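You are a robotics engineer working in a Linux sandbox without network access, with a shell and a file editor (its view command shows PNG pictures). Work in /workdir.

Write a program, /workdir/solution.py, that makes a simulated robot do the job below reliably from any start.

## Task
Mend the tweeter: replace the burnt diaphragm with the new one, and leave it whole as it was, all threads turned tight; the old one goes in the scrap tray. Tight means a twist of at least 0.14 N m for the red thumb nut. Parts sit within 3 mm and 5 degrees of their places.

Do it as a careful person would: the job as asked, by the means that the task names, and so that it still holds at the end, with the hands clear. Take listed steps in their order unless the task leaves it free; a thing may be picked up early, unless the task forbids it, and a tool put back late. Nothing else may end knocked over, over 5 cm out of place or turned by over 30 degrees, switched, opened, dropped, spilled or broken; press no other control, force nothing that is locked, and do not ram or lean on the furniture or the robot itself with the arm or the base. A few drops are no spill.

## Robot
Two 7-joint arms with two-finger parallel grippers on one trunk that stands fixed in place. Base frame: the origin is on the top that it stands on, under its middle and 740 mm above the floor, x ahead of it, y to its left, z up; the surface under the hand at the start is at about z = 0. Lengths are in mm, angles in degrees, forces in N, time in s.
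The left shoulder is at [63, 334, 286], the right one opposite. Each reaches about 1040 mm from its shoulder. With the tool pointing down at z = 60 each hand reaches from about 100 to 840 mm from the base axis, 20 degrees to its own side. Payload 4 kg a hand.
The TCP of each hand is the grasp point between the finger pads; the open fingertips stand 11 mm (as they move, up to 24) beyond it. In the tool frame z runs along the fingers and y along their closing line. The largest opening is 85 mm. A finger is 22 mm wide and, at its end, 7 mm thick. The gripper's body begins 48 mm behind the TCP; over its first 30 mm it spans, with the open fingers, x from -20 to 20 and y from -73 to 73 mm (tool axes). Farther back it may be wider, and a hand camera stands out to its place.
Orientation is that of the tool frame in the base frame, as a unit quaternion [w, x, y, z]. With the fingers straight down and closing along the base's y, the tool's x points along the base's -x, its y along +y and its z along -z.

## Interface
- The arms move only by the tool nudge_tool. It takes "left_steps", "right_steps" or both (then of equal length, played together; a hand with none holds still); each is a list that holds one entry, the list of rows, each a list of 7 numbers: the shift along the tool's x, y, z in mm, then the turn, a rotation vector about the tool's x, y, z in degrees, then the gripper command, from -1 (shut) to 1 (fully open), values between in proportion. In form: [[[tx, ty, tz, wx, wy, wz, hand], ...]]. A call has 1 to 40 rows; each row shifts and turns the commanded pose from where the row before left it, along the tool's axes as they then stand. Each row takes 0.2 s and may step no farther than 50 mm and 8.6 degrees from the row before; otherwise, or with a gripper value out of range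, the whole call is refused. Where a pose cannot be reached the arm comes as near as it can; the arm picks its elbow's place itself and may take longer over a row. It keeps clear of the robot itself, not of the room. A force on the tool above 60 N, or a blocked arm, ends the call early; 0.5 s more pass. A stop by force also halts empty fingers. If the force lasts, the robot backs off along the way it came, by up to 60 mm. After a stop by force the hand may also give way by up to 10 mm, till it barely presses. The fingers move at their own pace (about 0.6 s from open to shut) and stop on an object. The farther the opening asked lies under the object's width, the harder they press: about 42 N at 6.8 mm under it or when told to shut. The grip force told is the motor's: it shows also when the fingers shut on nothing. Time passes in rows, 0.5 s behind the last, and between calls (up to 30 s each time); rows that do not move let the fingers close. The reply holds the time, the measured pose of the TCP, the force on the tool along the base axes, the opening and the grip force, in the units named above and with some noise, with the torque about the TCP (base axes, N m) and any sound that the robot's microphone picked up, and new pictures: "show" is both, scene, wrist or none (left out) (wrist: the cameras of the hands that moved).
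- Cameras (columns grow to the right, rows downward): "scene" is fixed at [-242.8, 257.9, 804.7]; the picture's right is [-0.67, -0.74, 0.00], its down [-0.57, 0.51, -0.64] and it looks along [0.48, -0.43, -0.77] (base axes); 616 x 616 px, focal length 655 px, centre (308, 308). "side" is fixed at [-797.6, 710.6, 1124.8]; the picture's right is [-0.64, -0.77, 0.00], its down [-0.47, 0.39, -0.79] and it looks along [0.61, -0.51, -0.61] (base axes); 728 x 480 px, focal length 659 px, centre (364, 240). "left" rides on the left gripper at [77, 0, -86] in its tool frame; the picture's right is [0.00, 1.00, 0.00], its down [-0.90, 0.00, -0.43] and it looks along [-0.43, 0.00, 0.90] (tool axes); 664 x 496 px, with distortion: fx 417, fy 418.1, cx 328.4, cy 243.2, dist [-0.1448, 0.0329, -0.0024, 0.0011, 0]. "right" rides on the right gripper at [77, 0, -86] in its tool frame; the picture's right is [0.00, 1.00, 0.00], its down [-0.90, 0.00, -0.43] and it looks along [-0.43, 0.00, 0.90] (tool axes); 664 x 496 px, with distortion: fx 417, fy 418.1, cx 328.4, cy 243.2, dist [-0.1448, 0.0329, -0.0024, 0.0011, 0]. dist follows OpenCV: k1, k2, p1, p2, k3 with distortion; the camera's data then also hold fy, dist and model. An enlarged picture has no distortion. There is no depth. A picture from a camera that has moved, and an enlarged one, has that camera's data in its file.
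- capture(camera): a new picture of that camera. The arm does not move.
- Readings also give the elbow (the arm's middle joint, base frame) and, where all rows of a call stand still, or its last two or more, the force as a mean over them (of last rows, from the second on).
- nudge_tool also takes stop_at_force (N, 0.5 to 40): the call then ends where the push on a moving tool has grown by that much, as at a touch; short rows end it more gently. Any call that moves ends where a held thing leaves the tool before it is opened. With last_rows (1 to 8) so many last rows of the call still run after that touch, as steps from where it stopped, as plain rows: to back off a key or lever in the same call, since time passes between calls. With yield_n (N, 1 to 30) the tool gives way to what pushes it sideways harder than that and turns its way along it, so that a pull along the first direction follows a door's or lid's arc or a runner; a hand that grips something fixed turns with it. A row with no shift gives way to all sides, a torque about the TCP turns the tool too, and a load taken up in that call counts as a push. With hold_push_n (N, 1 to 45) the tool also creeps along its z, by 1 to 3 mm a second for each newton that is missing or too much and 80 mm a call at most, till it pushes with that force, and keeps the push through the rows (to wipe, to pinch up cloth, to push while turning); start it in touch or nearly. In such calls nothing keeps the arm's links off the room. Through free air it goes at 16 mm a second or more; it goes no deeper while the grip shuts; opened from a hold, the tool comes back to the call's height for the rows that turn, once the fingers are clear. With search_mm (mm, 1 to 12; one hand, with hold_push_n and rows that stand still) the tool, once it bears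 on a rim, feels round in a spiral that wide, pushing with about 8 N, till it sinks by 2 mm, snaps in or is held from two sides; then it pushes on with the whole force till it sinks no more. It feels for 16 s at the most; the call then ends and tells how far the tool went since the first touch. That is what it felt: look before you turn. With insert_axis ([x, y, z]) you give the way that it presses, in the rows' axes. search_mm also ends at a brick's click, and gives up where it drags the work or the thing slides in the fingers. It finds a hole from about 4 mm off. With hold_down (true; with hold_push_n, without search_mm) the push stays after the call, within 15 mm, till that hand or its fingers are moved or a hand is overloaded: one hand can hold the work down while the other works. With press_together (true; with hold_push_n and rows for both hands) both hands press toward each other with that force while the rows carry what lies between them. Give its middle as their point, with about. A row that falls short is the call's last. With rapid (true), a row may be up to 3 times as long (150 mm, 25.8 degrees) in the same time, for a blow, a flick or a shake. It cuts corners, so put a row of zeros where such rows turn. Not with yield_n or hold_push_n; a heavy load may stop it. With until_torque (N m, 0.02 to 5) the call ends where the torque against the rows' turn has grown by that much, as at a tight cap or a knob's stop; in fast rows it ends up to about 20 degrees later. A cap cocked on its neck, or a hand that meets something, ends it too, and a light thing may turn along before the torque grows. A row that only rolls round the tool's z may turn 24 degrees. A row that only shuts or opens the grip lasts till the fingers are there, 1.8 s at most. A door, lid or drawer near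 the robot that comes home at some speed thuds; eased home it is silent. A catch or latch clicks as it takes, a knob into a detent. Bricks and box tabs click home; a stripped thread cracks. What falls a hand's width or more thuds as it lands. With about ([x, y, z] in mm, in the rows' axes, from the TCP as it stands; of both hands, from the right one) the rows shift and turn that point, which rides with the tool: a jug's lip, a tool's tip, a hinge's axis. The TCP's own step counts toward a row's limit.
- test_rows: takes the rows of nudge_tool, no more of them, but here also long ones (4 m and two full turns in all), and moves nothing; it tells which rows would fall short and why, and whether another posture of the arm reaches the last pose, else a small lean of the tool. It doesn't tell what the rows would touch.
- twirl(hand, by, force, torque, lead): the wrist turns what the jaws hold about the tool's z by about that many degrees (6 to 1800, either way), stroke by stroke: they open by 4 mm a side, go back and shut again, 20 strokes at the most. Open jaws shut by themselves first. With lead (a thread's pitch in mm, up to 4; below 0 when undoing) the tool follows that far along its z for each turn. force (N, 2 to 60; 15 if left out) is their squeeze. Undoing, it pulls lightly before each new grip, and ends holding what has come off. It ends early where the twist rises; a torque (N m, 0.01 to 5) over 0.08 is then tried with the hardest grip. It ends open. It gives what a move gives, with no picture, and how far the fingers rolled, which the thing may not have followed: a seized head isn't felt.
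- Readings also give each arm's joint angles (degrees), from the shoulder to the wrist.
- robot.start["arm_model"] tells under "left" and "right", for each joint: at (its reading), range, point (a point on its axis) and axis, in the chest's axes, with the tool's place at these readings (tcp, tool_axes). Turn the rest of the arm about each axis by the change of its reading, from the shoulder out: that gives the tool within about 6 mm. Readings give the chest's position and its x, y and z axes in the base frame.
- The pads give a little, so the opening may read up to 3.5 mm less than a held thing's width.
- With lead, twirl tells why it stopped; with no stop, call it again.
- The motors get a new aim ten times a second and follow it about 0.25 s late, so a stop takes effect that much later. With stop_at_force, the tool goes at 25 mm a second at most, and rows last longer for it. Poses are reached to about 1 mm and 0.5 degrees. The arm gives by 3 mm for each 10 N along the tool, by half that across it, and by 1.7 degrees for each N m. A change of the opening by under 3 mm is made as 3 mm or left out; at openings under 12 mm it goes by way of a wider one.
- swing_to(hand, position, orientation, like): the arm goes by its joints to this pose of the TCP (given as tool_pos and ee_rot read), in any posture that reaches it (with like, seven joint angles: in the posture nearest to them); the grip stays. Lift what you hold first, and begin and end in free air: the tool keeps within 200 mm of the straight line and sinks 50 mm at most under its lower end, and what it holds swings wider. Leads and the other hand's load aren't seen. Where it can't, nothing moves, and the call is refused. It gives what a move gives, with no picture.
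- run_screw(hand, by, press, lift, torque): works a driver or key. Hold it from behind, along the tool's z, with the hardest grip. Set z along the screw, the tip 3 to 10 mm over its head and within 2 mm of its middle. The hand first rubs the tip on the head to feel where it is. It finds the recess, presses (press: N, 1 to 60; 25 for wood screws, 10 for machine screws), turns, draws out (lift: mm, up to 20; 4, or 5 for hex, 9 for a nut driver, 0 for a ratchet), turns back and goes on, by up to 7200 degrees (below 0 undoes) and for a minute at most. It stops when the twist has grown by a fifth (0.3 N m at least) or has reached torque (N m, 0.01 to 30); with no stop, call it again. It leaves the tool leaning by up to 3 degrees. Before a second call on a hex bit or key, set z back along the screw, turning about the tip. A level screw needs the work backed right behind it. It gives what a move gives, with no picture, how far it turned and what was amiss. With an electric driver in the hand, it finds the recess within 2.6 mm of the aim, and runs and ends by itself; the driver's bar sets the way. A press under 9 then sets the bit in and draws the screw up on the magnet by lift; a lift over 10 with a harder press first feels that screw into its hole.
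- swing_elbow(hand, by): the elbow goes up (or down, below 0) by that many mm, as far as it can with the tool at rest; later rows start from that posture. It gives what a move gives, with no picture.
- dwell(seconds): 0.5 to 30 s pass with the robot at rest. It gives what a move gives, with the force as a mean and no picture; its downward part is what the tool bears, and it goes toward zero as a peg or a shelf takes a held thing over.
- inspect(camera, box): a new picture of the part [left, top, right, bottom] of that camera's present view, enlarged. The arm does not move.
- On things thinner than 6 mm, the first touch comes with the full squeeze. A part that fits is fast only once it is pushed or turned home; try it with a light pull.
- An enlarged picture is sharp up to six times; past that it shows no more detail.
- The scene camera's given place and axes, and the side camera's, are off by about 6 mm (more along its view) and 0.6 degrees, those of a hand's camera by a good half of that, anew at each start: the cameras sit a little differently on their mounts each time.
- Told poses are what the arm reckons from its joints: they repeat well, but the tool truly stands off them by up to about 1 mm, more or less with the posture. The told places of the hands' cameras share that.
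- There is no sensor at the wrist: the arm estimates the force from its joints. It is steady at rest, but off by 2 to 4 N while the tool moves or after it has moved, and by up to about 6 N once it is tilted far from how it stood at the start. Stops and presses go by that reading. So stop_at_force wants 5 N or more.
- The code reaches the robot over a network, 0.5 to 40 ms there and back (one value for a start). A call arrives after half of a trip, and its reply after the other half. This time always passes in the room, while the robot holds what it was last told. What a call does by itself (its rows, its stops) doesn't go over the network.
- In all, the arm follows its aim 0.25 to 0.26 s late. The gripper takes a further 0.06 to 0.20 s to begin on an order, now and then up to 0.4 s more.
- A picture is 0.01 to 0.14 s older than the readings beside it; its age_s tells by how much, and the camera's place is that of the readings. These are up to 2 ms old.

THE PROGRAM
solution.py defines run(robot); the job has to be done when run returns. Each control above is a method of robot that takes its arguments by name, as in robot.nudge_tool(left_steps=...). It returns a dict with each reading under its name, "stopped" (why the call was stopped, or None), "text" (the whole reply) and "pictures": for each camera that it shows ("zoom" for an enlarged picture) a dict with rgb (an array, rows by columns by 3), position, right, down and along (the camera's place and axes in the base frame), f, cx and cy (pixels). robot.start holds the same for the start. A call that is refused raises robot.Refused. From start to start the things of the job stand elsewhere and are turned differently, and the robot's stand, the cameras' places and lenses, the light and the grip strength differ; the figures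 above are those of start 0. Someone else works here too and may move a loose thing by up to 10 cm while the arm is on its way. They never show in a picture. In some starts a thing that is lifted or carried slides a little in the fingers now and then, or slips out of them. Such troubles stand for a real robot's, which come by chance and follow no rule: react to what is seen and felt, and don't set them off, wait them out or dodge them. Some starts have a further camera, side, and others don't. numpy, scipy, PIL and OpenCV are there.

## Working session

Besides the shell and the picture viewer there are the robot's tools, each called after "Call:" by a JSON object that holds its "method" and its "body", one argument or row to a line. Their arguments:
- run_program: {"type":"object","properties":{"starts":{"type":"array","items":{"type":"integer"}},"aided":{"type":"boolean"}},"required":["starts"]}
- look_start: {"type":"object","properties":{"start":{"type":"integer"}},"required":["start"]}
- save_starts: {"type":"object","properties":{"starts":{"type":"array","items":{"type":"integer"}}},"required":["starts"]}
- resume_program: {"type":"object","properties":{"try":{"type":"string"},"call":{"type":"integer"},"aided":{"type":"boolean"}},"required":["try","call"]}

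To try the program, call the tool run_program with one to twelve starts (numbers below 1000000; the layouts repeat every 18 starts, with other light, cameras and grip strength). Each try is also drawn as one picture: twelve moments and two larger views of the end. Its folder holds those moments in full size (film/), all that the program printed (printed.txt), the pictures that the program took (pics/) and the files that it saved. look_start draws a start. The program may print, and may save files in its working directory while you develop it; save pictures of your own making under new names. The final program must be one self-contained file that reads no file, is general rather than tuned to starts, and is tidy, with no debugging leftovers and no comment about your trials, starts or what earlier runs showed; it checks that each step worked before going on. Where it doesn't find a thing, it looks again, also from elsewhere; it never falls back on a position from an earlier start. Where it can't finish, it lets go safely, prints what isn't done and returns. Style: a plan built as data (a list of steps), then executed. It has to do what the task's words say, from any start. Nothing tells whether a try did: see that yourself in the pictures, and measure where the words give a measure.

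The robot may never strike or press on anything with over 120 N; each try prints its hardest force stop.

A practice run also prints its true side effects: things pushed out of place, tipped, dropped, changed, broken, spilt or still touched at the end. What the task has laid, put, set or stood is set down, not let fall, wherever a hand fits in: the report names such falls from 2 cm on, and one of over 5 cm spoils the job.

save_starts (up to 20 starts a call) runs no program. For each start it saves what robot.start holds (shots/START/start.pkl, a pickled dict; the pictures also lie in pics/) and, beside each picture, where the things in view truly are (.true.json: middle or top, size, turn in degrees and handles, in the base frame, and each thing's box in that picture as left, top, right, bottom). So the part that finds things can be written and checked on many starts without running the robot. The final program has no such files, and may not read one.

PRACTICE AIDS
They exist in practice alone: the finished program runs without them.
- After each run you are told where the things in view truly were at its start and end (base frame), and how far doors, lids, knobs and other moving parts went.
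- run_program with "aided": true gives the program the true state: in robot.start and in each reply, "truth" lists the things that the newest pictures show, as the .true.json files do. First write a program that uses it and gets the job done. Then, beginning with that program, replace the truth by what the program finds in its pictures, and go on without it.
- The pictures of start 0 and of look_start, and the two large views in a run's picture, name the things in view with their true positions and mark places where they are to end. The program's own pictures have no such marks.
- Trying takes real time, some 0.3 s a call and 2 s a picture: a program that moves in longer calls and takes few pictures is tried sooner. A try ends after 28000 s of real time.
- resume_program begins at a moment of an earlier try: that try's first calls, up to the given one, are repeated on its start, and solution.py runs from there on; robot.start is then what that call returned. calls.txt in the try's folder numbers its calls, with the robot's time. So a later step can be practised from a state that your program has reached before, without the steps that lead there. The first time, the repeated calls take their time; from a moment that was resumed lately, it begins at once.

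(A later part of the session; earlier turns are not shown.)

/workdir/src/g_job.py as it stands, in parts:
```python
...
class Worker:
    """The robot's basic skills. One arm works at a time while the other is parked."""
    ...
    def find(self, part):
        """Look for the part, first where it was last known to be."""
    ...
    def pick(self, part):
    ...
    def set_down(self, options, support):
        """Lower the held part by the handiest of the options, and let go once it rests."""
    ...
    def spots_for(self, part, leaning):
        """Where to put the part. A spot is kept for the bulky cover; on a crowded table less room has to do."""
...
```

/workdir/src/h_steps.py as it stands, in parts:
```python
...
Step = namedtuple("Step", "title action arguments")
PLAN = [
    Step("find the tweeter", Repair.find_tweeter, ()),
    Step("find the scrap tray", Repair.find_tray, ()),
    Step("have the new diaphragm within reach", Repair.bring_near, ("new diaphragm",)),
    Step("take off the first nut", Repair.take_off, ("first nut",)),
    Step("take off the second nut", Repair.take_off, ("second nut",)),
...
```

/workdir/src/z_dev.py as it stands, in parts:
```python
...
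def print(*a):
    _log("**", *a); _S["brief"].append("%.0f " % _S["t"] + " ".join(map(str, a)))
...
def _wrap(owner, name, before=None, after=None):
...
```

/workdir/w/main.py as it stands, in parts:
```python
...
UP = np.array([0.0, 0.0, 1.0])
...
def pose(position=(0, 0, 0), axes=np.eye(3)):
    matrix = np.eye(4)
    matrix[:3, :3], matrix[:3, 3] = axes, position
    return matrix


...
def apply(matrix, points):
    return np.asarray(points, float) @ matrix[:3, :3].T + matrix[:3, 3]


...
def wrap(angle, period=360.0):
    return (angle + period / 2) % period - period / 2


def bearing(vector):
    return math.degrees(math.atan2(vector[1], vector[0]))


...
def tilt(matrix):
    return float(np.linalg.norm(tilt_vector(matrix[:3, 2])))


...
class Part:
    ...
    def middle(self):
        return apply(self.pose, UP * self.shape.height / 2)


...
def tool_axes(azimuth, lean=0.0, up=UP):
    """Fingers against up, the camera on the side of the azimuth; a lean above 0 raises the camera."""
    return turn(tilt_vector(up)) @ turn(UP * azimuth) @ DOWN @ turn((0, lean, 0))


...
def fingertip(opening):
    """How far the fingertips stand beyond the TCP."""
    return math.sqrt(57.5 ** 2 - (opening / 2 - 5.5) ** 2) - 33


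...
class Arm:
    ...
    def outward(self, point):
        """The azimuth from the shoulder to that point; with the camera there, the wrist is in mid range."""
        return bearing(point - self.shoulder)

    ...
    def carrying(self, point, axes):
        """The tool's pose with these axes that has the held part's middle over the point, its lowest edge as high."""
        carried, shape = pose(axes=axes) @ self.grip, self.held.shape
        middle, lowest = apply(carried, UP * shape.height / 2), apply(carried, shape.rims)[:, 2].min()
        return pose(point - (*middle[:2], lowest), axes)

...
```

Call:
{"method": "run_program", "body": {
  "starts": [58,64,68,76,77,78],
  "aided": true
}}

```text
start 58: the program ran to its end; ended at 1061 s after 518 calls; force stops 0; side effects: none; picture: runs/025_start58/film.png
truly, at the start (base frame, mm): tweeter magnet middle [212.0, -113.0, 43.0], turned -36.0 degrees; new diaphragm middle [309.0, -389.0, 18.0], turned -112.0 degrees; tweeter cover middle [212.0, -113.0, 75.0], turned -36.0 degrees; red thumb nut middle [252.0, -142.0, 85.0], turned -36.0 degrees; red thumb nut middle [173.0, -84.0, 85.0], turned -36.0 degrees; scrap tray top [267.0, 125.0, 4.0], turned -104.0 degrees; tweeter leaflet middle [523.0, -132.0, 133.0], turned -90.0 degrees; scrap tray middle [267.0, 125.0, 15.0], turned -104.0 degrees; spares board middle [277.0, -360.0, 4.0], turned -70.0 degrees; teal t-shirt middle [381.0, -582.0, 48.0], its own corners (two of the hem, then the upper outer ends) [[373.0, -488.0, 7.0], [400.0, -592.0, 6.0], [252.0, -501.0, 16.0], [440.0, -513.0, 5.0]], the middle of its top edge [349.0, -692.0, 9.0], 12% lying open
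truly, at the end (base frame, mm): tweeter magnet middle [212.0, -112.0, 43.0], turned -37.0 degrees; new diaphragm middle [212.0, -112.0, 60.0], turned -78.0 degrees; tweeter cover middle [212.0, -113.0, 75.0], turned -37.0 degrees; red thumb nut middle [252.0, -141.0, 85.0], turned 173.0 degrees; red thumb nut middle [173.0, -83.0, 85.0], turned 149.0 degrees; burnt diaphragm middle [267.0, 124.0, 14.0], turned -44.0 degrees; scrap tray top [267.0, 125.0, 4.0], turned -104.0 degrees; scrap tray middle [267.0, 125.0, 15.0], turned -104.0 degrees; blue shorts middle [103.0, -593.0, 90.0], its own corners (two of the hem, then the upper outer ends) [[123.0, -549.0, 67.0], [-26.0, -567.0, 25.0], [-7.0, -662.0, 33.0], [136.0, -669.0, 24.0]], the middle of its top edge [35.0, -605.0, 40.0], 18% lying open; tweeter leaflet middle [523.0, -132.0, 133.0], turned -90.0 degrees; beige shorts middle [101.0, -583.0, 30.0], its own corners (two of the hem, then the upper outer ends) [[109.0, -538.0, 5.0], [-22.0, -548.0, 5.0], [-20.0, -652.0, 9.0], [129.0, -677.0, 6.0]], the middle of its top edge [23.0, -604.0, 5.0], 18% lying open; teal t-shirt middle [381.0, -582.0, 48.0], its own corners (two of the hem, then the upper outer ends) [[373.0, -488.0, 7.0], [400.0, -592.0, 6.0], [252.0, -501.0, 16.0], [440.0, -513.0, 5.0]], the middle of its top edge [349.0, -692.0, 9.0], 12% lying open
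56     found new d [309.0, -389.0, 16.0] tilt 0 
344   DROPPED burnt diaphragm at [212.0, -113.0, 66.0]
353     found burnt [212.0, -112.0, 58.0] tilt 0 seated
502     found clamp [370.0, -97.0, 6.0] tilt 0 
533   DROPPED clamp ring at [291.0, -92.0, 80.0]
542     found clamp [320.0, -94.0, 5.0] tilt 0 
613   DROPPED cover at [225.0, -95.0, 124.0]
622     found cover [228.0, -91.0, 86.0] tilt 17 
1061 The tweeter is mended.
sim 1061 wall 2221 cpu 207 calls 518

start 64: the program ran to its end; ended at 846 s after 406 calls; force stops 0; side effects: none; picture: runs/025_start64/film.png
truly, at the start (base frame, mm): tweeter magnet middle [213.0, -110.0, 43.0], turned -67.0 degrees; new diaphragm middle [328.0, -269.0, 15.0], turned 0.0 degrees; tweeter cover middle [213.0, -110.0, 75.0], turned -67.0 degrees; red thumb nut middle [232.0, -155.0, 85.0], turned -67.0 degrees; red thumb nut middle [195.0, -64.0, 85.0], turned -67.0 degrees; scrap tray top [277.0, 136.0, 4.0], turned -88.0 degrees; scrap tray middle [277.0, 136.0, 15.0], turned -88.0 degrees; tweeter leaflet middle [560.0, -73.0, 133.0], turned -104.0 degrees; spares board middle [255.0, -307.0, 4.0], turned -79.0 degrees; teal t-shirt middle [380.0, -582.0, 48.0], its own corners (two of the hem, then the upper outer ends) [[372.0, -488.0, 7.0], [400.0, -592.0, 6.0], [251.0, -501.0, 16.0], [440.0, -513.0, 5.0]], the middle of its top edge [348.0, -692.0, 9.0], 12% lying open
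truly, at the end (base frame, mm): tweeter magnet middle [213.0, -110.0, 43.0], turned -67.0 degrees; new diaphragm middle [214.0, -110.0, 59.0], turned -2.0 degrees; tweeter cover middle [213.0, -110.0, 75.0], turned -68.0 degrees; red thumb nut middle [232.0, -155.0, 85.0], turned 134.0 degrees; red thumb nut middle [195.0, -65.0, 85.0], turned 127.0 degrees; burnt diaphragm middle [277.0, 136.0, 14.0], turned -42.0 degrees; scrap tray top [277.0, 136.0, 4.0], turned -88.0 degrees; blue shorts middle [103.0, -593.0, 90.0], its own corners (two of the hem, then the upper outer ends) [[123.0, -549.0, 67.0], [-26.0, -567.0, 25.0], [-7.0, -662.0, 33.0], [136.0, -669.0, 24.0]], the middle of its top edge [35.0, -605.0, 40.0], 18% lying open; scrap tray middle [277.0, 136.0, 15.0], turned -88.0 degrees; spares board middle [255.0, -307.0, 4.0], turned -79.0 degrees; beige shorts middle [100.0, -584.0, 30.0], its own corners (two of the hem, then the upper outer ends) [[109.0, -538.0, 5.0], [-23.0, -548.0, 5.0], [-20.0, -652.0, 9.0], [129.0, -677.0, 6.0]], the middle of its top edge [23.0, -604.0, 5.0], 18% lying open; teal t-shirt middle [380.0, -582.0, 48.0], its own corners (two of the hem, then the upper outer ends) [[372.0, -488.0, 7.0], [400.0, -592.0, 6.0], [251.0, -501.0, 16.0], [440.0, -513.0, 5.0]], the middle of its top edge [348.0, -692.0, 9.0], 12% lying open; tweeter leaflet middle [560.0, -73.0, 133.0], turned -104.0 degrees
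56     found new d [328.0, -269.0, 14.0] tilt 16 
846 The tweeter is mended.
sim 846 wall 1803 cpu 73 calls 406

start 68: the program ran to its end; ended at 830 s after 406 calls; force stops 0; side effects: none; picture: runs/025_start68/film.png
truly, at the start (base frame, mm): tweeter magnet middle [177.0, -23.0, 43.0], turned -97.0 degrees; new diaphragm middle [286.0, -308.0, 18.0], turned 113.0 degrees; tweeter cover middle [177.0, -23.0, 75.0], turned -97.0 degrees; red thumb nut middle [171.0, -72.0, 85.0], turned -97.0 degrees; red thumb nut middle [183.0, 25.0, 85.0], turned -97.0 degrees; scrap tray top [251.0, 144.0, 4.0], turned -92.0 degrees; tweeter leaflet middle [520.0, -73.0, 133.0], turned -80.0 degrees; scrap tray middle [251.0, 144.0, 15.0], turned -92.0 degrees; spares board middle [280.0, -358.0, 4.0], turned -85.0 degrees
truly, at the end (base frame, mm): tweeter magnet middle [177.0, -24.0, 43.0], turned -97.0 degrees; tweeter cover middle [178.0, -25.0, 75.0], turned -98.0 degrees; red thumb nut middle [171.0, -72.0, 85.0], turned 115.0 degrees; red thumb nut middle [184.0, 25.0, 85.0], turned 83.0 degrees; burnt diaphragm middle [253.0, 144.0, 14.0], turned -42.0 degrees; scrap tray top [251.0, 144.0, 4.0], turned -92.0 degrees; scrap tray middle [251.0, 144.0, 15.0], turned -92.0 degrees; blue shorts middle [103.0, -593.0, 90.0], its own corners (two of the hem, then the upper outer ends) [[123.0, -549.0, 67.0], [-26.0, -567.0, 25.0], [-7.0, -662.0, 33.0], [136.0, -669.0, 24.0]], the middle of its top edge [35.0, -605.0, 40.0], 18% lying open; tweeter leaflet middle [520.0, -73.0, 133.0], turned -80.0 degrees; beige shorts middle [101.0, -583.0, 30.0], its own corners (two of the hem, then the upper outer ends) [[109.0, -538.0, 5.0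], [-22.0, -548.0, 5.0], [-20.0, -652.0, 9.0], [129.0, -677.0, 6.0]], the middle of its top edge [23.0, -604.0, 5.0], 18% lying open; teal t-shirt middle [381.0, -582.0, 48.0], its own corners (two of the hem, then the upper outer ends) [[373.0, -488.0, 7.0], [400.0, -592.0, 6.0], [252.0, -501.0, 16.0], [440.0, -513.0, 5.0]], the middle of its top edge [349.0, -692.0, 9.0], 12% lying open
58     found new d [286.0, -307.0, 16.0] tilt 0 
830 The tweeter is mended.
sim 830 wall 1681 cpu 75 calls 406

start 76: the program ran to its end; ended at 582 s after 323 calls; force stops 0; side effects: none; picture: runs/025_start76/film.png
truly, at the start (base frame, mm): tweeter magnet middle [212.0, -113.0, 43.0], turned -36.0 degrees; new diaphragm middle [309.0, -389.0, 18.0], turned -112.0 degrees; tweeter cover middle [212.0, -113.0, 75.0], turned -36.0 degrees; red thumb nut middle [252.0, -142.0, 85.0], turned -36.0 degrees; red thumb nut middle [173.0, -84.0, 85.0], turned -36.0 degrees; scrap tray top [267.0, 125.0, 4.0], turned -104.0 degrees; tweeter leaflet middle [523.0, -132.0, 133.0], turned -90.0 degrees; teal t-shirt middle [381.0, -582.0, 48.0], its own corners (two of the hem, then the upper outer ends) [[373.0, -488.0, 7.0], [400.0, -592.0, 6.0], [252.0, -501.0, 16.0], [440.0, -513.0, 5.0]], the middle of its top edge [349.0, -692.0, 9.0], 12% lying open; spares board middle [277.0, -360.0, 4.0], turned -70.0 degrees; scrap tray middle [267.0, 125.0, 15.0], turned -104.0 degrees; cable reeler supply drum middle [980.0, 130.0, 290.0], turned to 0.0 degrees (shut 0.0, open 360.0)
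truly, at the end (base frame, mm): tweeter magnet middle [212.0, -113.0, 43.0], turned -36.0 degrees; new diaphragm middle [212.0, -113.0, 60.0], turned -78.0 degrees; clamp ring middle [213.0, -113.0, 68.0], turned -44.0 degrees; tweeter cover middle [312.0, -255.0, 19.0], turned 131.0 degrees; red thumb nut middle [231.0, -215.0, 7.0], turned 32.0 degrees; red thumb nut middle [212.0, -6.0, 7.0], turned 31.0 degrees; burnt diaphragm middle [267.0, 124.0, 14.0], turned -45.0 degrees; scrap tray top [267.0, 125.0, 4.0], turned -104.0 degrees; scrap tray middle [267.0, 125.0, 15.0], turned -104.0 degrees; spares board middle [277.0, -360.0, 4.0], turned -70.0 degrees; tweeter leaflet middle [523.0, -132.0, 133.0], turned -90.0 degrees; blue shorts middle [103.0, -593.0, 90.0], its own corners (two of the hem, then the upper outer ends) [[123.0, -549.0, 67.0], [-26.0, -567.0, 25.0], [-7.0, -662.0, 33.0], [136.0, -669.0, 24.0]], the middle of its top edge [35.0, -605.0, 40.0], 18% lying open; beige shorts middle [101.0, -583.0, 30.0], its own corners (two of the hem, then the upper outer ends) [[109.0, -538.0, 5.0], [-22.0, -548.0, 5.0], [-20.0, -652.0, 9.0], [129.0, -677.0, 6.0]], the middle of its top edge [23.0, -604.0, 5.0], 18% lying open; teal t-shirt middle [381.0, -582.0, 48.0], its own corners (two of the hem, then the upper outer ends) [[373.0, -488.0, 7.0], [400.0, -592.0, 6.0], [252.0, -501.0, 16.0], [440.0, -513.0, 5.0]], the middle of its top edge [349.0, -692.0, 9.0], 12% lying open
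truly, parts that move: cable reeler supply drum turns from 0 (shut) to 360 (open) degrees: 0 at the start, 0 to 0 on the way, 0 at the end
59     found new d [309.0, -390.0, 17.0] tilt 0 
183   DROPPED first nut at [213.0, -8.0, 47.0]
191     found first [213.0, -6.0, 6.0] tilt 0 
469   DROPPED cover at [263.0, -126.0, 110.0]
516     found cover [313.0, -255.0, 19.0] tilt 180 
539   the cover lies with its knob out of reach
550   the cover lies with its knob out of reach
560   the cover lies with its knob out of reach
570   the cover lies with its knob out of reach
581   the cover lies with its knob out of reach
582 Not done: put the cover back; screw the first nut tight; screw the second nut tight; see that the burnt diaphragm is still in the tray; draw the hand back.
sim 582 wall 1188 cpu 117 calls 323

start 77: the program ran to its end; ended at 1186 s after 564 calls; force stops 0; side effects: none; picture: runs/025_start77/film.png
truly, at the start (base frame, mm): tweeter magnet middle [457.0, -64.0, 43.0], turned -73.0 degrees; new diaphragm middle [660.0, -24.0, 15.0], turned 118.0 degrees; tweeter cover middle [457.0, -64.0, 75.0], turned -73.0 degrees; red thumb nut middle [472.0, -111.0, 85.0], turned -73.0 degrees; red thumb nut middle [442.0, -17.0, 85.0], turned -73.0 degrees; scrap tray top [167.0, -122.0, 4.0], turned -29.0 degrees; tweeter leaflet middle [367.0, 190.0, 133.0], turned -7.0 degrees; spares board middle [654.0, -109.0, 4.0], turned 9.0 degrees
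truly, at the end (base frame, mm): tweeter magnet middle [456.0, -64.0, 43.0], turned -71.0 degrees; new diaphragm middle [456.0, -64.0, 59.0], turned -161.0 degrees; clamp ring middle [455.0, -63.0, 67.0], turned 5.0 degrees; tweeter cover middle [456.0, -64.0, 75.0], turned 109.0 degrees; red thumb nut middle [472.0, -110.0, 85.0], turned 168.0 degrees; red thumb nut middle [440.0, -17.0, 85.0], turned 94.0 degrees; burnt diaphragm middle [171.0, -118.0, 14.0], turned -119.0 degrees; scrap tray top [167.0, -122.0, 4.0], turned -29.0 degrees; cable reeler supply drum middle [220.0, 630.0, 290.0], turned to 0.0 degrees (shut 0.0, open 360.0); tweeter leaflet middle [367.0, 190.0, 133.0], turned -7.0 degrees; scrap tray middle [167.0, -122.0, 15.0], turned -29.0 degrees; spares board middle [654.0, -109.0, 4.0], turned 9.0 degrees
truly, parts that move: cable reeler supply drum turns from 0 (shut) to 360 (open) degrees: 0 at the start, 0 to 0 on the way, 0 at the end
56     found new d [661.0, -24.0, 15.0] tilt 10 
314   DROPPED cover at [488.0, -130.0, 158.0]
348     found cover [620.0, -213.0, 24.0] tilt 6 
610     found clamp [468.0, -68.0, 70.0] tilt 16 
759   DROPPED cover at [530.0, -144.0, 107.0]
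767     found cover [530.0, -142.0, 18.0] tilt 0 
1186 The tweeter is mended.
sim 1186 wall 2465 cpu 243 calls 564

start 78: the program ran to its end; ended at 924 s after 458 calls; force stops 0; side effects: none; picture: runs/025_start78/film.png
truly, at the start (base frame, mm): tweeter magnet middle [190.0, -61.0, 43.0], turned -71.0 degrees; new diaphragm middle [297.0, -334.0, 18.0], turned -59.0 degrees; tweeter cover middle [190.0, -61.0, 75.0], turned -71.0 degrees; red thumb nut middle [206.0, -107.0, 85.0], turned -71.0 degrees; red thumb nut middle [174.0, -14.0, 85.0], turned -71.0 degrees; scrap tray top [183.0, 170.0, 4.0], turned -78.0 degrees; tweeter leaflet middle [533.0, -18.0, 133.0], turned -80.0 degrees; spares board middle [277.0, -270.0, 4.0], turned -52.0 degrees; scrap tray middle [183.0, 170.0, 15.0], turned -78.0 degrees; teal t-shirt middle [381.0, -582.0, 48.0], its own corners (two of the hem, then the upper outer ends) [[373.0, -488.0, 7.0], [400.0, -592.0, 6.0], [252.0, -501.0, 16.0], [440.0, -513.0, 5.0]], the middle of its top edge [349.0, -692.0, 9.0], 12% lying open
truly, at the end (base frame, mm): tweeter magnet middle [190.0, -61.0, 43.0], turned -71.0 degrees; new diaphragm middle [190.0, -61.0, 59.0], turned -11.0 degrees; tweeter cover middle [189.0, -61.0, 75.0], turned -72.0 degrees; red thumb nut middle [206.0, -107.0, 85.0], turned 139.0 degrees; red thumb nut middle [174.0, -15.0, 85.0], turned 107.0 degrees; burnt diaphragm middle [187.0, 156.0, 14.0], turned -52.0 degrees; scrap tray top [183.0, 169.0, 4.0], turned -78.0 degrees; scrap tray middle [183.0, 169.0, 15.0], turned -78.0 degrees; blue shorts middle [103.0, -593.0, 90.0], its own corners (two of the hem, then the upper outer ends) [[123.0, -549.0,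 67.0], [-26.0, -567.0, 25.0], [-7.0, -662.0, 33.0], [136.0, -669.0, 24.0]], the middle of its top edge [35.0, -605.0, 40.0], 18% lying open; tweeter leaflet middle [533.0, -18.0, 133.0], turned -80.0 degrees; beige shorts middle [101.0, -583.0, 30.0], its own corners (two of the hem, then the upper outer ends) [[109.0, -538.0, 5.0], [-22.0, -548.0, 5.0], [-20.0, -652.0, 9.0], [129.0, -677.0, 6.0]], the middle of its top edge [23.0, -604.0, 5.0], 18% lying open; spares board middle [277.0, -270.0, 4.0], turned -52.0 degrees; teal t-shirt middle [381.0, -582.0, 48.0], its own corners (two of the hem, then the upper outer ends) [[373.0, -488.0, 7.0], [400.0, -592.0, 6.0], [252.0, -501.0, 16.0], [440.0, -513.0, 5.0]], the middle of its top edge [349.0, -692.0, 9.0], 12% lying open
57     found new d [296.0, -333.0, 16.0] tilt 0 
311   DROPPED cover at [190.0, -60.0, 89.0]
321     found cover [189.0, -60.0, 75.0] tilt 0 seated
416     found burnt [186.0, 155.0, 12.0] tilt 0 
467   DROPPED new diaphragm at [307.0, -98.0, 59.0]
475     found new d [310.0, -98.0, 8.0] tilt 0 
924 The tweeter is mended.
sim 924 wall 1901 cpu 171 calls 458
```

```bash
cd /workdir; cat > w/awk.py <<'E'


# ---- DEV: lay parts on their sides, tops toward the arm, to practise standing them up
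def _topple(s, name):
    part = s.parts[name]
    if part.lost: s.find(part)
    if tilt(part.pose) > 45: return
    plain = Worker.grasps
    def forced(self, arm, p):
        out = []
        for twist in (-20, 0, 20):
            axes = tool_axes(arm.outward(p.middle) + twist, -30)
            pad = apply(p.pose, UP * p.grip_height) + UP * 11 * (math.cos(math.radians(30)) + 0.5)
            out.append((pose(pad - axes[:, 2] * (fingertip(p.width) - 11), axes), 0))
        return out
    Worker.grasps = forced
    try: s.pick(part)
    finally: Worker.grasps = plain
    arm = s.arm
    points = [np.array([*spot, 0]) for spot in s.spots_for(part, True)[:300:10]]
    s.set_down([(arm.carrying(point, tool_axes(arm.outward(point) + twist, 60)), 0.3 * rank) for rank, point in enumerate(points) for twist in (-20, 0, 20)], 0)
    part.lost = True
    print("TOPPLED", name)
PLAN[:] = PLAN[:4] + [Step("topple", _topple, ("first nut",))] + PLAN[4:7] + [Step("topple", _topple, ("clamp ring",))] + PLAN[7:]
_wrap(Repair, "examine", after=lambda r, s, part, *a: r and print("    found", part.name[:5], part.middle.round().tolist(), "tilt %.0f" % tilt(part.pose), "to %.0f" % wrap(bearing(part.pose[:3, 2]) - s.main.outward(part.middle)), "seated" if part.seated else ""))
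E
w/build w/awk.py
```

```text
1867 solution.py
```

Call:
{"method": "run_program", "body": {
  "starts": [79,80,81,82,83,84],
  "aided": true
}}

```text
start 79: the program ran to its end; ended at 1174 s after 582 calls; force stops 0; side effects: none; picture: runs/026_start79/film.png
truly, at the start (base frame, mm): tweeter magnet middle [173.0, -149.0, 43.0], turned -80.0 degrees; new diaphragm middle [190.0, -396.0, 14.0], turned -16.0 degrees; tweeter cover middle [173.0, -149.0, 75.0], turned -80.0 degrees; red thumb nut middle [182.0, -197.0, 85.0], turned -80.0 degrees; red thumb nut middle [165.0, -100.0, 85.0], turned -80.0 degrees; scrap tray top [264.0, 143.0, 4.0], turned -101.0 degrees; tweeter leaflet middle [557.0, -77.0, 133.0], turned -102.0 degrees; teal t-shirt middle [381.0, -582.0, 48.0], its own corners (two of the hem, then the upper outer ends) [[373.0, -488.0, 7.0], [400.0, -592.0, 6.0], [252.0, -501.0, 16.0], [440.0, -513.0, 5.0]], the middle of its top edge [349.0, -692.0, 9.0], 12% lying open; spares board middle [264.0, -332.0, 4.0], turned -94.0 degrees; scrap tray middle [264.0, 143.0, 15.0], turned -101.0 degrees; blue shorts middle [103.0, -593.0, 90.0], its own corners (two of the hem, then the upper outer ends) [[123.0, -549.0, 67.0], [-26.0, -567.0, 25.0], [-7.0, -662.0, 33.0], [136.0, -669.0, 24.0]], the middle of its top edge [35.0, -605.0, 40.0], 18% lying open
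truly, at the end (base frame, mm): tweeter magnet middle [173.0, -148.0, 43.0], turned -80.0 degrees; new diaphragm middle [173.0, -148.0, 60.0], turned 55.0 degrees; clamp ring middle [173.0, -149.0, 68.0], turned -46.0 degrees; tweeter cover middle [174.0, -149.0, 75.0], turned -80.0 degrees; red thumb nut middle [181.0, -197.0, 85.0], turned 133.0 degrees; red thumb nut middle [165.0, -100.0, 85.0], turned -166.0 degrees; burnt diaphragm middle [266.0, 143.0, 14.0], turned -42.0 degrees; scrap tray top [264.0, 143.0, 4.0], turned -101.0 degrees; blue shorts middle [103.0, -593.0, 90.0], its own corners (two of the hem, then the upper outer ends) [[123.0, -549.0, 67.0], [-26.0, -567.0, 25.0], [-7.0, -662.0, 33.0], [136.0, -669.0, 24.0]], the middle of its top edge [35.0, -605.0, 40.0], 18% lying open; scrap tray middle [264.0, 143.0, 15.0], turned -101.0 degrees; spares board middle [264.0, -332.0, 4.0], turned -94.0 degrees; beige shorts middle [101.0, -583.0, 30.0], its own corners (two of the hem, then the upper outer ends) [[109.0, -538.0, 5.0], [-22.0, -548.0, 5.0], [-20.0, -652.0, 9.0], [129.0, -677.0, 6.0]], the middle of its top edge [23.0, -604.0, 5.0], 18% lying open; teal t-shirt middle [381.0, -582.0, 48.0], its own corners (two of the hem, then the upper outer ends) [[373.0, -488.0, 7.0], [400.0, -592.0, 6.0], [252.0, -501.0, 16.0], [440.0, -513.0, 5.0]], the middle of its top edge [349.0, -692.0, 9.0], 12% lying open
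94     found new d [188.0, -396.0, 13.0] tilt 13 to -59 
284 TOPPLED first nut
474 TOPPLED clamp ring
629     found clamp [421.0, 111.0, 28.0] tilt 90 to -98 
679     found clamp [366.0, -6.0, 6.0] tilt 0 to 48 
772     found first [390.0, -89.0, 12.0] tilt 89 to -160 
811     found first [284.0, -98.0, 11.0] tilt 90 to 95 
847     found first [312.0, -142.0, 6.0] tilt 0 to 62 
1174 The tweeter is mended.
sim 1174 wall 2250 cpu 199 calls 582

start 80: the program ran to its end; ended at 480 s after 379 calls; force stops 0; side effects: none; picture: runs/026_start80/film.png
truly, at the start (base frame, mm): tweeter magnet middle [170.0, -95.0, 43.0], turned -112.0 degrees; new diaphragm middle [316.0, -264.0, 14.0], turned -95.0 degrees; tweeter cover middle [170.0, -95.0, 75.0], turned -112.0 degrees; red thumb nut middle [152.0, -141.0, 85.0], turned -112.0 degrees; red thumb nut middle [188.0, -50.0, 85.0], turned -112.0 degrees; scrap tray top [230.0, 129.0, 4.0], turned -77.0 degrees; tweeter leaflet middle [522.0, -27.0, 133.0], turned -85.0 degrees; scrap tray middle [230.0, 129.0, 15.0], turned -77.0 degrees; spares board middle [252.0, -347.0, 4.0], turned -77.0 degrees
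truly, at the end (base frame, mm): tweeter magnet middle [170.0, -95.0, 43.0], turned -112.0 degrees; new diaphragm middle [316.0, -264.0, 14.0], turned -95.0 degrees; clamp ring middle [304.0, -10.0, 6.0], turned -57.0 degrees; tweeter cover middle [312.0, -126.0, 19.0], turned -151.0 degrees; red thumb nut middle [231.0, -180.0, 7.0], turned -34.0 degrees; red thumb nut middle [396.0, -184.0, 11.0], turned 36.0 degrees; burnt diaphragm middle [170.0, -95.0, 59.0], turned -112.0 degrees; scrap tray top [230.0, 129.0, 4.0], turned -77.0 degrees; scrap tray middle [230.0, 129.0, 15.0], turned -77.0 degrees; tweeter leaflet middle [522.0, -27.0, 133.0], turned -85.0 degrees; spares board middle [252.0, -347.0, 4.0], turned -77.0 degrees; blue shorts middle [103.0, -593.0, 90.0], its own corners (two of the hem, then the upper outer ends) [[123.0, -549.0, 67.0], [-26.0, -567.0, 25.0], [-7.0, -662.0, 33.0], [136.0, -669.0, 24.0]], the middle of its top edge [35.0, -605.0, 40.0], 18% lying open; beige shorts middle [100.0, -584.0, 30.0], its own corners (two of the hem, then the upper outer ends) [[109.0, -538.0, 5.0], [-23.0, -548.0, 5.0], [-20.0, -652.0, 9.0], [129.0, -677.0, 6.0]], the middle of its top edge [23.0, -604.0, 5.0], 18% lying open; teal t-shirt middle [380.0, -582.0, 48.0], its own corners (two of the hem, then the upper outer ends) [[372.0, -488.0, 7.0], [400.0, -592.0, 6.0], [251.0, -501.0, 16.0], [440.0, -513.0, 5.0]], the middle of its top edge [348.0, -692.0, 9.0], 12% lying open
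57     found new d [315.0, -264.0, 12.0] tilt 12 to 106 
209 TOPPLED first nut
372   the left arm finds no way there
391   the left arm finds no way there
411   the left arm finds no way there
430   the left arm finds no way there
450   the left arm finds no way there
470   the left arm finds no way there
480 Not done: topple; put the burnt diaphragm in the scrap tray; seat the new diaphragm; put the clamp ring back; put the cover back; screw the first nut tight; screw the second nut tight; see that the burnt diaphragm is still in the tray; draw the hand back.
sim 480 wall 1115 cpu 64 calls 379

start 81: the program ran to its end; ended at 1150 s after 572 calls; force stops 0; side effects: none; picture: runs/026_start81/film.png
truly, at the start (base frame, mm): tweeter magnet middle [197.0, -17.0, 43.0], turned -97.0 degrees; new diaphragm middle [239.0, -302.0, 18.0], turned 110.0 degrees; tweeter cover middle [197.0, -17.0, 75.0], turned -97.0 degrees; red thumb nut middle [191.0, -65.0, 85.0], turned -97.0 degrees; red thumb nut middle [203.0, 32.0, 85.0], turned -97.0 degrees; scrap tray top [202.0, 163.0, 4.0], turned -105.0 degrees; tweeter leaflet middle [536.0, 32.0, 133.0], turned -102.0 degrees; scrap tray middle [202.0, 163.0, 15.0], turned -105.0 degrees; spares board middle [283.0, -274.0, 4.0], turned -79.0 degrees
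truly, at the end (base frame, mm): tweeter magnet middle [196.0, -16.0, 43.0], turned -97.0 degrees; new diaphragm middle [196.0, -16.0, 59.0], turned 86.0 degrees; tweeter cover middle [196.0, -16.0, 75.0], turned -97.0 degrees; red thumb nut middle [190.0, -65.0, 85.0], turned 108.0 degrees; red thumb nut middle [202.0, 32.0, 85.0], turned -180.0 degrees; burnt diaphragm middle [200.0, 162.0, 14.0], turned -51.0 degrees; scrap tray top [202.0, 163.0, 4.0], turned -105.0 degrees; scrap tray middle [202.0, 163.0, 15.0], turned -105.0 degrees; blue shorts middle [103.0, -593.0, 90.0], its own corners (two of the hem, then the upper outer ends) [[123.0, -549.0, 67.0], [-26.0, -567.0, 25.0], [-7.0, -662.0, 33.0], [136.0, -669.0, 24.0]], the middle of its top edge [35.0, -605.0, 40.0], 18% lying open; tweeter leaflet middle [536.0, 32.0, 133.0], turned -102.0 degrees; beige shorts middle [100.0, -584.0, 30.0], its own corners (two of the hem, then the upper outer ends) [[109.0, -538.0, 5.0], [-23.0, -548.0, 5.0], [-20.0, -652.0, 9.0], [129.0, -677.0, 6.0]], the middle of its top edge [23.0, -604.0, 5.0], 18% lying open; teal t-shirt middle [380.0, -582.0, 48.0], its own corners (two of the hem, then the upper outer ends) [[372.0, -488.0, 7.0], [400.0, -592.0, 6.0], [251.0, -501.0, 16.0], [440.0, -513.0, 5.0]], the middle of its top edge [348.0, -692.0, 9.0], 12% lying open
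58     found new d [238.0, -302.0, 16.0] tilt 0 to 74 
194   the first nut slipped out of the fingers
204     found first [221.0, -116.0, 6.0] tilt 0 to 70 
226   the first nut slipped out of the fingers
235     found first [221.0, -116.0, 6.0] tilt 0 to 70 
267 TOPPLED first nut
431 TOPPLED clamp ring
528     found clamp [304.0, -103.0, 5.0] tilt 179 to -145 
602     found clamp [330.0, -97.0, 15.0] tilt 21 to -147 
663   the cover slipped out of the fingers
672     found cover [327.0, 41.0, 18.0] tilt 0 to 47 
734     land 12.28
771     found first [347.0, -107.0, 10.0] tilt 90 to 160 
792   the first nut slipped out of the fingers
822     found first [340.0, 2.0, 6.0] tilt 0 to 50 
1150 The tweeter is mended.
sim 1150 wall 2314 cpu 233 calls 572

start 82: the program ran to its end; ended at 1051 s after 466 calls; force stops 0; side effects: none; picture: runs/026_start82/film.png
truly, at the start (base frame, mm): tweeter magnet middle [213.0, -110.0, 43.0], turned -67.0 degrees; new diaphragm middle [328.0, -268.0, 15.0], turned 0.0 degrees; tweeter cover middle [213.0, -110.0, 75.0], turned -67.0 degrees; red thumb nut middle [232.0, -155.0, 85.0], turned -67.0 degrees; red thumb nut middle [195.0, -64.0, 85.0], turned -67.0 degrees; scrap tray top [277.0, 136.0, 4.0], turned -88.0 degrees; tweeter leaflet middle [560.0, -73.0, 133.0], turned -104.0 degrees; scrap tray middle [277.0, 136.0, 15.0], turned -88.0 degrees; teal t-shirt middle [381.0, -582.0, 48.0], its own corners (two of the hem, then the upper outer ends) [[373.0, -488.0, 7.0], [400.0, -592.0, 6.0], [252.0, -501.0, 16.0], [440.0, -513.0, 5.0]], the middle of its top edge [349.0, -692.0, 9.0], 12% lying open; spares board middle [255.0, -307.0, 4.0], turned -79.0 degrees
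truly, at the end (base frame, mm): tweeter magnet middle [214.0, -110.0, 43.0], turned -67.0 degrees; new diaphragm middle [213.0, -110.0, 59.0], turned -1.0 degrees; clamp ring middle [373.0, -160.0, 29.0], turned -168.0 degrees; tweeter cover middle [349.0, -54.0, 19.0], turned 37.0 degrees; red thumb nut middle [224.0, -10.0, 7.0], turned 20.0 degrees; red thumb nut middle [420.0, 81.0, 11.0], turned -40.0 degrees; burnt diaphragm middle [277.0, 137.0, 14.0], turned -42.0 degrees; scrap tray top [277.0, 136.0, 4.0], turned -88.0 degrees; spares board middle [255.0, -307.0, 4.0], turned -79.0 degrees; tweeter leaflet middle [560.0, -73.0, 133.0], turned -104.0 degrees; scrap tray middle [277.0, 136.0, 15.0], turned -88.0 degrees; blue shorts middle [103.0, -593.0, 90.0], its own corners (two of the hem, then the upper outer ends) [[123.0, -549.0, 67.0], [-26.0, -567.0, 25.0], [-7.0, -662.0, 33.0], [136.0, -669.0, 24.0]], the middle of its top edge [35.0, -605.0, 40.0], 18% lying open; teal t-shirt middle [381.0, -582.0, 48.0], its own corners (two of the hem, then the upper outer ends) [[373.0, -488.0, 7.0], [400.0, -592.0, 6.0], [252.0, -501.0, 16.0], [440.0, -513.0, 5.0]], the middle of its top edge [349.0, -692.0, 9.0], 12% lying open; beige shorts middle [101.0, -583.0, 30.0], its own corners (two of the hem, then the upper outer ends) [[109.0, -538.0, 5.0], [-22.0, -548.0, 5.0], [-20.0, -652.0, 9.0], [129.0, -677.0, 6.0]], the middle of its top edge [23.0, -604.0, 5.0], 18% lying open
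57     found new d [327.0, -269.0, 14.0] tilt 15 to 77 
252 TOPPLED first nut
439 TOPPLED clamp ring
738   the clamp ring is nowhere to be seen
1035   the clamp ring is nowhere to be seen
1051 Not done: put the clamp ring back; put the cover back; screw the first nut tight; screw the second nut tight; see that the burnt diaphragm is still in the tray; draw the hand back.
sim 1051 wall 2058 cpu 393 calls 466

start 83: the program ran to its end; ended at 962 s after 528 calls; force stops 0; side effects: none; picture: runs/026_start83/film.png
truly, at the start (base frame, mm): tweeter magnet middle [429.0, -95.0, 43.0], turned -59.0 degrees; new diaphragm middle [598.0, -71.0, 16.0], turned 10.0 degrees; tweeter cover middle [429.0, -95.0, 75.0], turned -59.0 degrees; red thumb nut middle [455.0, -137.0, 85.0], turned -59.0 degrees; red thumb nut middle [404.0, -53.0, 85.0], turned -59.0 degrees; scrap tray top [232.0, -83.0, 4.0], turned -2.0 degrees; tweeter leaflet middle [451.0, 162.0, 133.0], turned -18.0 degrees; spares board middle [653.0, -143.0, 4.0], turned -21.0 degrees; scrap tray middle [232.0, -83.0, 15.0], turned -2.0 degrees
truly, at the end (base frame, mm): tweeter magnet middle [429.0, -95.0, 43.0], turned -61.0 degrees; new diaphragm middle [429.0, -95.0, 60.0], turned 103.0 degrees; tweeter cover middle [428.0, -95.0, 75.0], turned -61.0 degrees; red thumb nut middle [453.0, -138.0, 85.0], turned 0.0 degrees; red thumb nut middle [405.0, -52.0, 85.0], turned -127.0 degrees; burnt diaphragm middle [234.0, -83.0, 14.0], turned -125.0 degrees; scrap tray top [232.0, -83.0, 4.0], turned -2.0 degrees; cable reeler supply drum middle [220.0, 630.0, 290.0], turned to 0.0 degrees (shut 0.0, open 360.0); scrap tray middle [232.0, -83.0, 15.0], turned -2.0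 degrees; tweeter leaflet middle [451.0, 162.0, 133.0], turned -18.0 degrees; spares board middle [653.0, -143.0, 4.0], turned -21.0 degrees
truly, parts that move: cable reeler supply drum turns from 0 (shut) to 360 (open) degrees: 0 at the start, 0 to 0 on the way, 0 at the end
54     found new d [598.0, -73.0, 13.0] tilt 16 to 129 
200 TOPPLED first nut
364 TOPPLED clamp ring
434     found clamp [610.0, -264.0, 6.0] tilt 0 to -7 
530     found first [562.0, -257.0, 9.0] tilt 90 to 162 
569     found first [359.0, -196.0, 10.0] tilt 89 to -95 
611     found first [378.0, 18.0, 6.0] tilt 0 to -48 
962 The tweeter is mended.
sim 962 wall 1935 cpu 125 calls 528

start 84: the program ran to its end; ended at 1349 s after 658 calls; force stops 0; side effects: none; picture: runs/026_start84/film.png
truly, at the start (base frame, mm): tweeter magnet middle [234.0, -159.0, 43.0], turned -104.0 degrees; new diaphragm middle [237.0, -382.0, 18.0], turned -11.0 degrees; tweeter cover middle [234.0, -159.0, 75.0], turned -104.0 degrees; red thumb nut middle [223.0, -207.0, 85.0], turned -104.0 degrees; red thumb nut middle [246.0, -111.0, 85.0], turned -104.0 degrees; scrap tray top [277.0, 154.0, 4.0], turned -68.0 degrees; tweeter leaflet middle [507.0, -35.0, 133.0], turned -83.0 degrees; spares board middle [262.0, -340.0, 4.0], turned -93.0 degrees; teal t-shirt middle [381.0, -582.0, 48.0], its own corners (two of the hem, then the upper outer ends) [[373.0, -488.0, 7.0], [400.0, -592.0, 6.0], [252.0, -501.0, 16.0], [440.0, -513.0, 5.0]], the middle of its top edge [349.0, -692.0, 9.0], 12% lying open; scrap tray middle [277.0, 154.0, 15.0], turned -68.0 degrees
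truly, at the end (base frame, mm): tweeter magnet middle [235.0, -160.0, 43.0], turned -104.0 degrees; tweeter cover middle [236.0, -160.0, 75.0], turned -104.0 degrees; red thumb nut middle [223.0, -207.0, 85.0], turned 90.0 degrees; red thumb nut middle [247.0, -112.0, 85.0], turned 116.0 degrees; burnt diaphragm middle [277.0, 152.0, 14.0], turned -40.0 degrees; scrap tray top [276.0, 154.0, 4.0], turned -68.0 degrees; tweeter leaflet middle [519.0, -35.0, 133.0], turned -85.0 degrees; spares board middle [262.0, -340.0, 4.0], turned -93.0 degrees; scrap tray middle [276.0, 154.0, 15.0], turned -68.0 degrees; teal t-shirt middle [381.0, -582.0, 48.0], its own corners (two of the hem, then the upper outer ends) [[373.0, -488.0, 7.0], [400.0, -592.0, 6.0], [252.0, -501.0, 16.0], [440.0, -513.0, 5.0]], the middle of its top edge [349.0, -692.0, 9.0], 12% lying open
58     found new d [237.0, -382.0, 17.0] tilt 0 to 76 
244 TOPPLED first nut
411   the left arm finds no way there
465   the fingers met something on their way to the clamp ring
522     found clamp [366.0, -100.0, 5.0] tilt 0 to 55 
565   the right arm finds no way there
609 TOPPLED clamp ring
684   the new diaphragm is not down in its seat
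696     found new d [235.0, -160.0, 59.0] tilt 0 to 70 seated
767     found clamp [354.0, -81.0, 30.0] tilt 90 to 161 
816     found clamp [356.0, -78.0, 30.0] tilt 90 to 95 
861     found clamp [350.0, -72.0, 6.0] tilt 0 to 54 
957     found first [380.0, 209.0, 14.0] tilt 89 to -101 
998     found first [278.0, -39.0, 6.0] tilt 0 to 59 
1189     land 2.91
1349 The tweeter is mended.
sim 1349 wall 2501 cpu 247 calls 658
```

```bash
cd /workdir; grep -n -E 'lying RING|TRUE clamp|spot_part|TOPPLED' runs/026_start82/log.txt | cut -c1-170 | tail -60 | head -40; grep -n -E 'lying RING|TRUE clamp|TOPPLED|set_aside|let_go clamp' runs/026_start81/log.txt | cut -c1-170 | tail -24
```

```text
535: 680.1 #340   spot_part [('0.61', [390.0, -176.0, 0.0], 0), ('0.48', [390.0, -155.0, 0.0], 0), ('0.27', [411.0, -158.0, 0.0], 0)]
536: 680.1 #340   spot_part [('0.53', [348.0, -155.0, 66.0], 0), ('0.52', [348.0, -134.0, 66.0], 0)]
544: 692.4 #346   lying RING from [ 390. -155.    8.] [371.99, -152.35, 27.92] yaw 2.9 tilt 90.6 match 0.27
545: 692.4 #346       TRUE clamp ring [373.0, -160.0, 29.0] -168.0 90 [-1.0, 59.0]
553: 716.2 #352   lying RING from [ 411. -158.    8.] [386.24, -161.34, 26.59] yaw -3.7 tilt 88.9 match 0.22
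554: 716.2 #352       TRUE clamp ring [373.0, -160.0, 29.0] -168.0 90 [-1.0, 59.0]
558: 738.1 #355   spot_part [('0.32', [375.0, -140.0, 0.0], 0), ('0.31', [369.0, -176.0, 0.0], 0)]
559: 738.1 #355   spot_part [('0.26', [345.0, -212.0, 66.0], 0), ('0.26', [345.0, -170.0, 66.0], 0)]
571: 748.6 #363   lying RING from [ 375.4 -161.1    8. ] [375.34, -168.17, 27.41] yaw -4.2 tilt 92.4 match 0.28
572: 748.6 #363       TRUE clamp ring [373.0, -160.0, 29.0] -168.0 90 [-1.0, 59.0]
576: 769.1 #366   spot_part [('0.37', [378.0, -179.0, 0.0], 0), ('0.37', [369.0, -146.0, 0.0], 0)]
577: 769.1 #366   spot_part [('0.34', [369.0, -140.0, 66.0], 0), ('0.33', [378.0, -176.0, 66.0], 0)]
585: 777.3 #372   lying RING from [ 369. -146.    8.] [372.51, -152.31, 28.9] yaw 5.4 tilt 91.7 match 0.31
586: 777.3 #372       TRUE clamp ring [373.0, -160.0, 29.0] -168.0 90 [-1.0, 59.0]
594: 802.0 #378   lying RING from [ 378. -179.    8.] [373.89, -167.2, 28.23] yaw 8.2 tilt 90.2 match 0.39
595: 802.0 #378       TRUE clamp ring [373.0, -160.0, 29.0] -168.0 90 [-1.0, 59.0]
598: 802.0 #380   spot_part [('0.72', [375.0, -188.0, 0.0], 0), ('0.53', [381.0, -209.0, 0.0], 0), ('0.31', [375.0, -167.0, 0.0], 0), ('0.27', [408.0, -224.0, 0.0], 0), (
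599: 802.0 #380   spot_part [('0.86', [363.0, -101.0, 66.0], 0), ('0.30', [363.0, -122.0, 66.0], 0)]
600: 802.0 #380   spot_part [('0.77', [378.0, -113.0, 0.0], 0), ('0.53', [375.0, -134.0, 0.0], 0), ('0.39', [387.0, -95.0, 0.0], 0), ('0.27', [384.0, -158.0, 0.0], 0)]
601: 802.0 #380   spot_part [('0.88', [369.0, -200.0, 66.0], 0), ('0.38', [378.0, -182.0, 66.0], 0), ('0.26', [354.0, -215.0, 66.0], 0), ('0.25', [378.0, -236.0, 66.0], 0
605: 823.0 #383   spot_part [('0.44', [378.0, -179.0, 0.0], 0), ('0.41', [372.0, -149.0, 0.0], 0)]
606: 823.0 #383   spot_part [('0.38', [375.0, -170.0, 66.0], 0), ('0.37', [369.0, -137.0, 66.0], 0)]
614: 831.3 #389   lying RING from [ 378. -179.    8.] [374.23, -167.13, 28.69] yaw 8.7 tilt 90.1 match 0.42
615: 831.3 #389       TRUE clamp ring [373.0, -160.0, 29.0] -168.0 90 [-1.0, 59.0]
623: 855.3 #395   lying RING from [ 372. -149.    8.] [373.86, -168.2, 28.26] yaw 6.1 tilt 89.8 match 0.33
624: 855.3 #395       TRUE clamp ring [373.0, -160.0, 29.0] -168.0 90 [-1.0, 59.0]
628: 873.6 #398   spot_part [('0.36', [378.0, -176.0, 0.0], 0), ('0.35', [369.0, -143.0, 0.0], 0)]
629: 873.6 #398   spot_part [('0.32', [378.0, -179.0, 66.0], 0), ('0.31', [369.0, -140.0, 66.0], 0)]
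633: 875.3 #401   spot_part [('0.41', [378.0, -179.0, 0.0], 0), ('0.40', [369.0, -149.0, 0.0], 0)]
634: 875.3 #401   spot_part [('0.36', [378.0, -173.0, 66.0], 0), ('0.35', [369.0, -137.0, 66.0], 0)]
638: 877.2 #404   spot_part [('0.38', [378.0, -173.0, 0.0], 0), ('0.36', [372.0, -140.0, 0.0], 0)]
639: 877.2 #404   spot_part [('0.35', [378.0, -179.0, 66.0], 0), ('0.32', [369.0, -143.0, 66.0], 0)]
643: 879.9 #407   spot_part [('0.54', [378.0, -158.0, 0.0], 0), ('0.53', [378.0, -179.0, 0.0], 0), ('0.26', [399.0, -179.0, 0.0], 0)]
644: 879.9 #407   spot_part [('0.45', [363.0, -134.0, 66.0], 0), ('0.44', [366.0, -161.0, 66.0], 0)]
652: 888.8 #413   lying RING from [ 378. -158.    8.] [374.07, -167.61, 28.42] yaw 8.2 tilt 90.3 match 0.39
653: 888.8 #413       TRUE clamp ring [373.0, -160.0, 29.0] -168.0 90 [-1.0, 59.0]
661: 911.9 #419   lying RING from [ 399. -179.    8.] [372.15, -162.35, 24.73] yaw -2.4 tilt 32.9 match 0.24
662: 911.9 #419       TRUE clamp ring [373.0, -160.0, 29.0] -168.0 90 [-1.0, 59.0]
666: 931.9 #422   spot_part [('0.35', [384.0, -176.0, 0.0], 0), ('0.35', [378.0, -143.0, 0.0], 0)]
667: 931.9 #422   spot_part [('0.32', [363.0, -182.0, 66.0], 0), ('0.32', [357.0, -143.0, 66.0], 0)]
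324: 402.7 #206  >set_aside held_lean -0 ()
331: 409.7 #210   let_go clamp ring [301.99, -62.83, -0.01] yaw 121.3 tilt 0.3
337: 411.8 #213       TRUE clamp ring [302.0, -63.0, 6.0] -60.0 0 [0.0, 11.0]
346: 414.9 #216       TRUE clamp ring [302.0, -63.0, 6.0] -60.0 0 [0.0, 11.0]
355: 428.3 #223   let_go clamp ring [331.31, -148.67, 48.68] yaw 119.6 tilt 89.6
358: 430.6 #225 ** TOPPLED clamp ring
444: 497.3 #274   lying RING from [ 328.6 -143.9    8. ] [311.63, -111.35, 25.19] yaw 4.0 tilt 170.7 match 0.32
445: 497.3 #274       TRUE clamp ring [304.0, -103.0, 6.0] 100.0 180 [0.0, 11.0]
458: 527.9 #283   lying RING from [ 303. -101.    8.] [304.28, -102.57, 10.9] yaw 128.6 tilt 179.2 match 0.91
459: 527.9 #283       TRUE clamp ring [304.0, -103.0, 6.0] 100.0 180 [0.0, 11.0]
467: 549.3 #286       TRUE clamp ring [304.0, -103.0, 6.0] 100.0 180 [0.0, 11.0]
472: 555.0 #290  >set_aside held_lean 148 ()
477: 562.3 #293   let_go clamp ring [326.61, -139.26, 44.79] yaw 58.8 tilt 90.2
489: 573.4 #301   lying RING from [ 329.3 -144.1    8. ] [333.17, -110.25, 25.73] yaw -1.3 tilt 29.2 match 0.20
490: 573.4 #301       TRUE clamp ring [330.0, -97.0, 15.0] -111.0 21 [-1.0, 32.0]
503: 602.4 #310   lying RING from [330. -98.   8.] [331.92, -98.08, 9.86] yaw -2.2 tilt 21.0 match 0.98
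504: 602.4 #310       TRUE clamp ring [330.0, -97.0, 15.0] -111.0 21 [-1.0, 32.0]
512: 624.1 #313       TRUE clamp ring [330.0, -97.0, 15.0] -111.0 21 [-1.0, 32.0]
523: 633.3 #321       TRUE clamp ring [199.0, 31.0, 115.0] -148.0 2 [109.0, 121.0]
528: 633.3 #322       TRUE clamp ring [199.0, 31.0, 115.0] -148.0 2 [108.0, 121.0]
537: 641.3 #328   let_go clamp ring [195.88, -16.33, 61.11] yaw -41.5 tilt 0.0
548: 650.2 #336       TRUE clamp ring [197.0, -17.0, 67.0] -148.0 1 [61.0, 74.0]
586: 707.5 #360       TRUE clamp ring [197.0, -17.0, 67.0] -148.0 1 [61.0, 74.0]
680: 789.4 #410  >set_aside held_lean -74 ()
```

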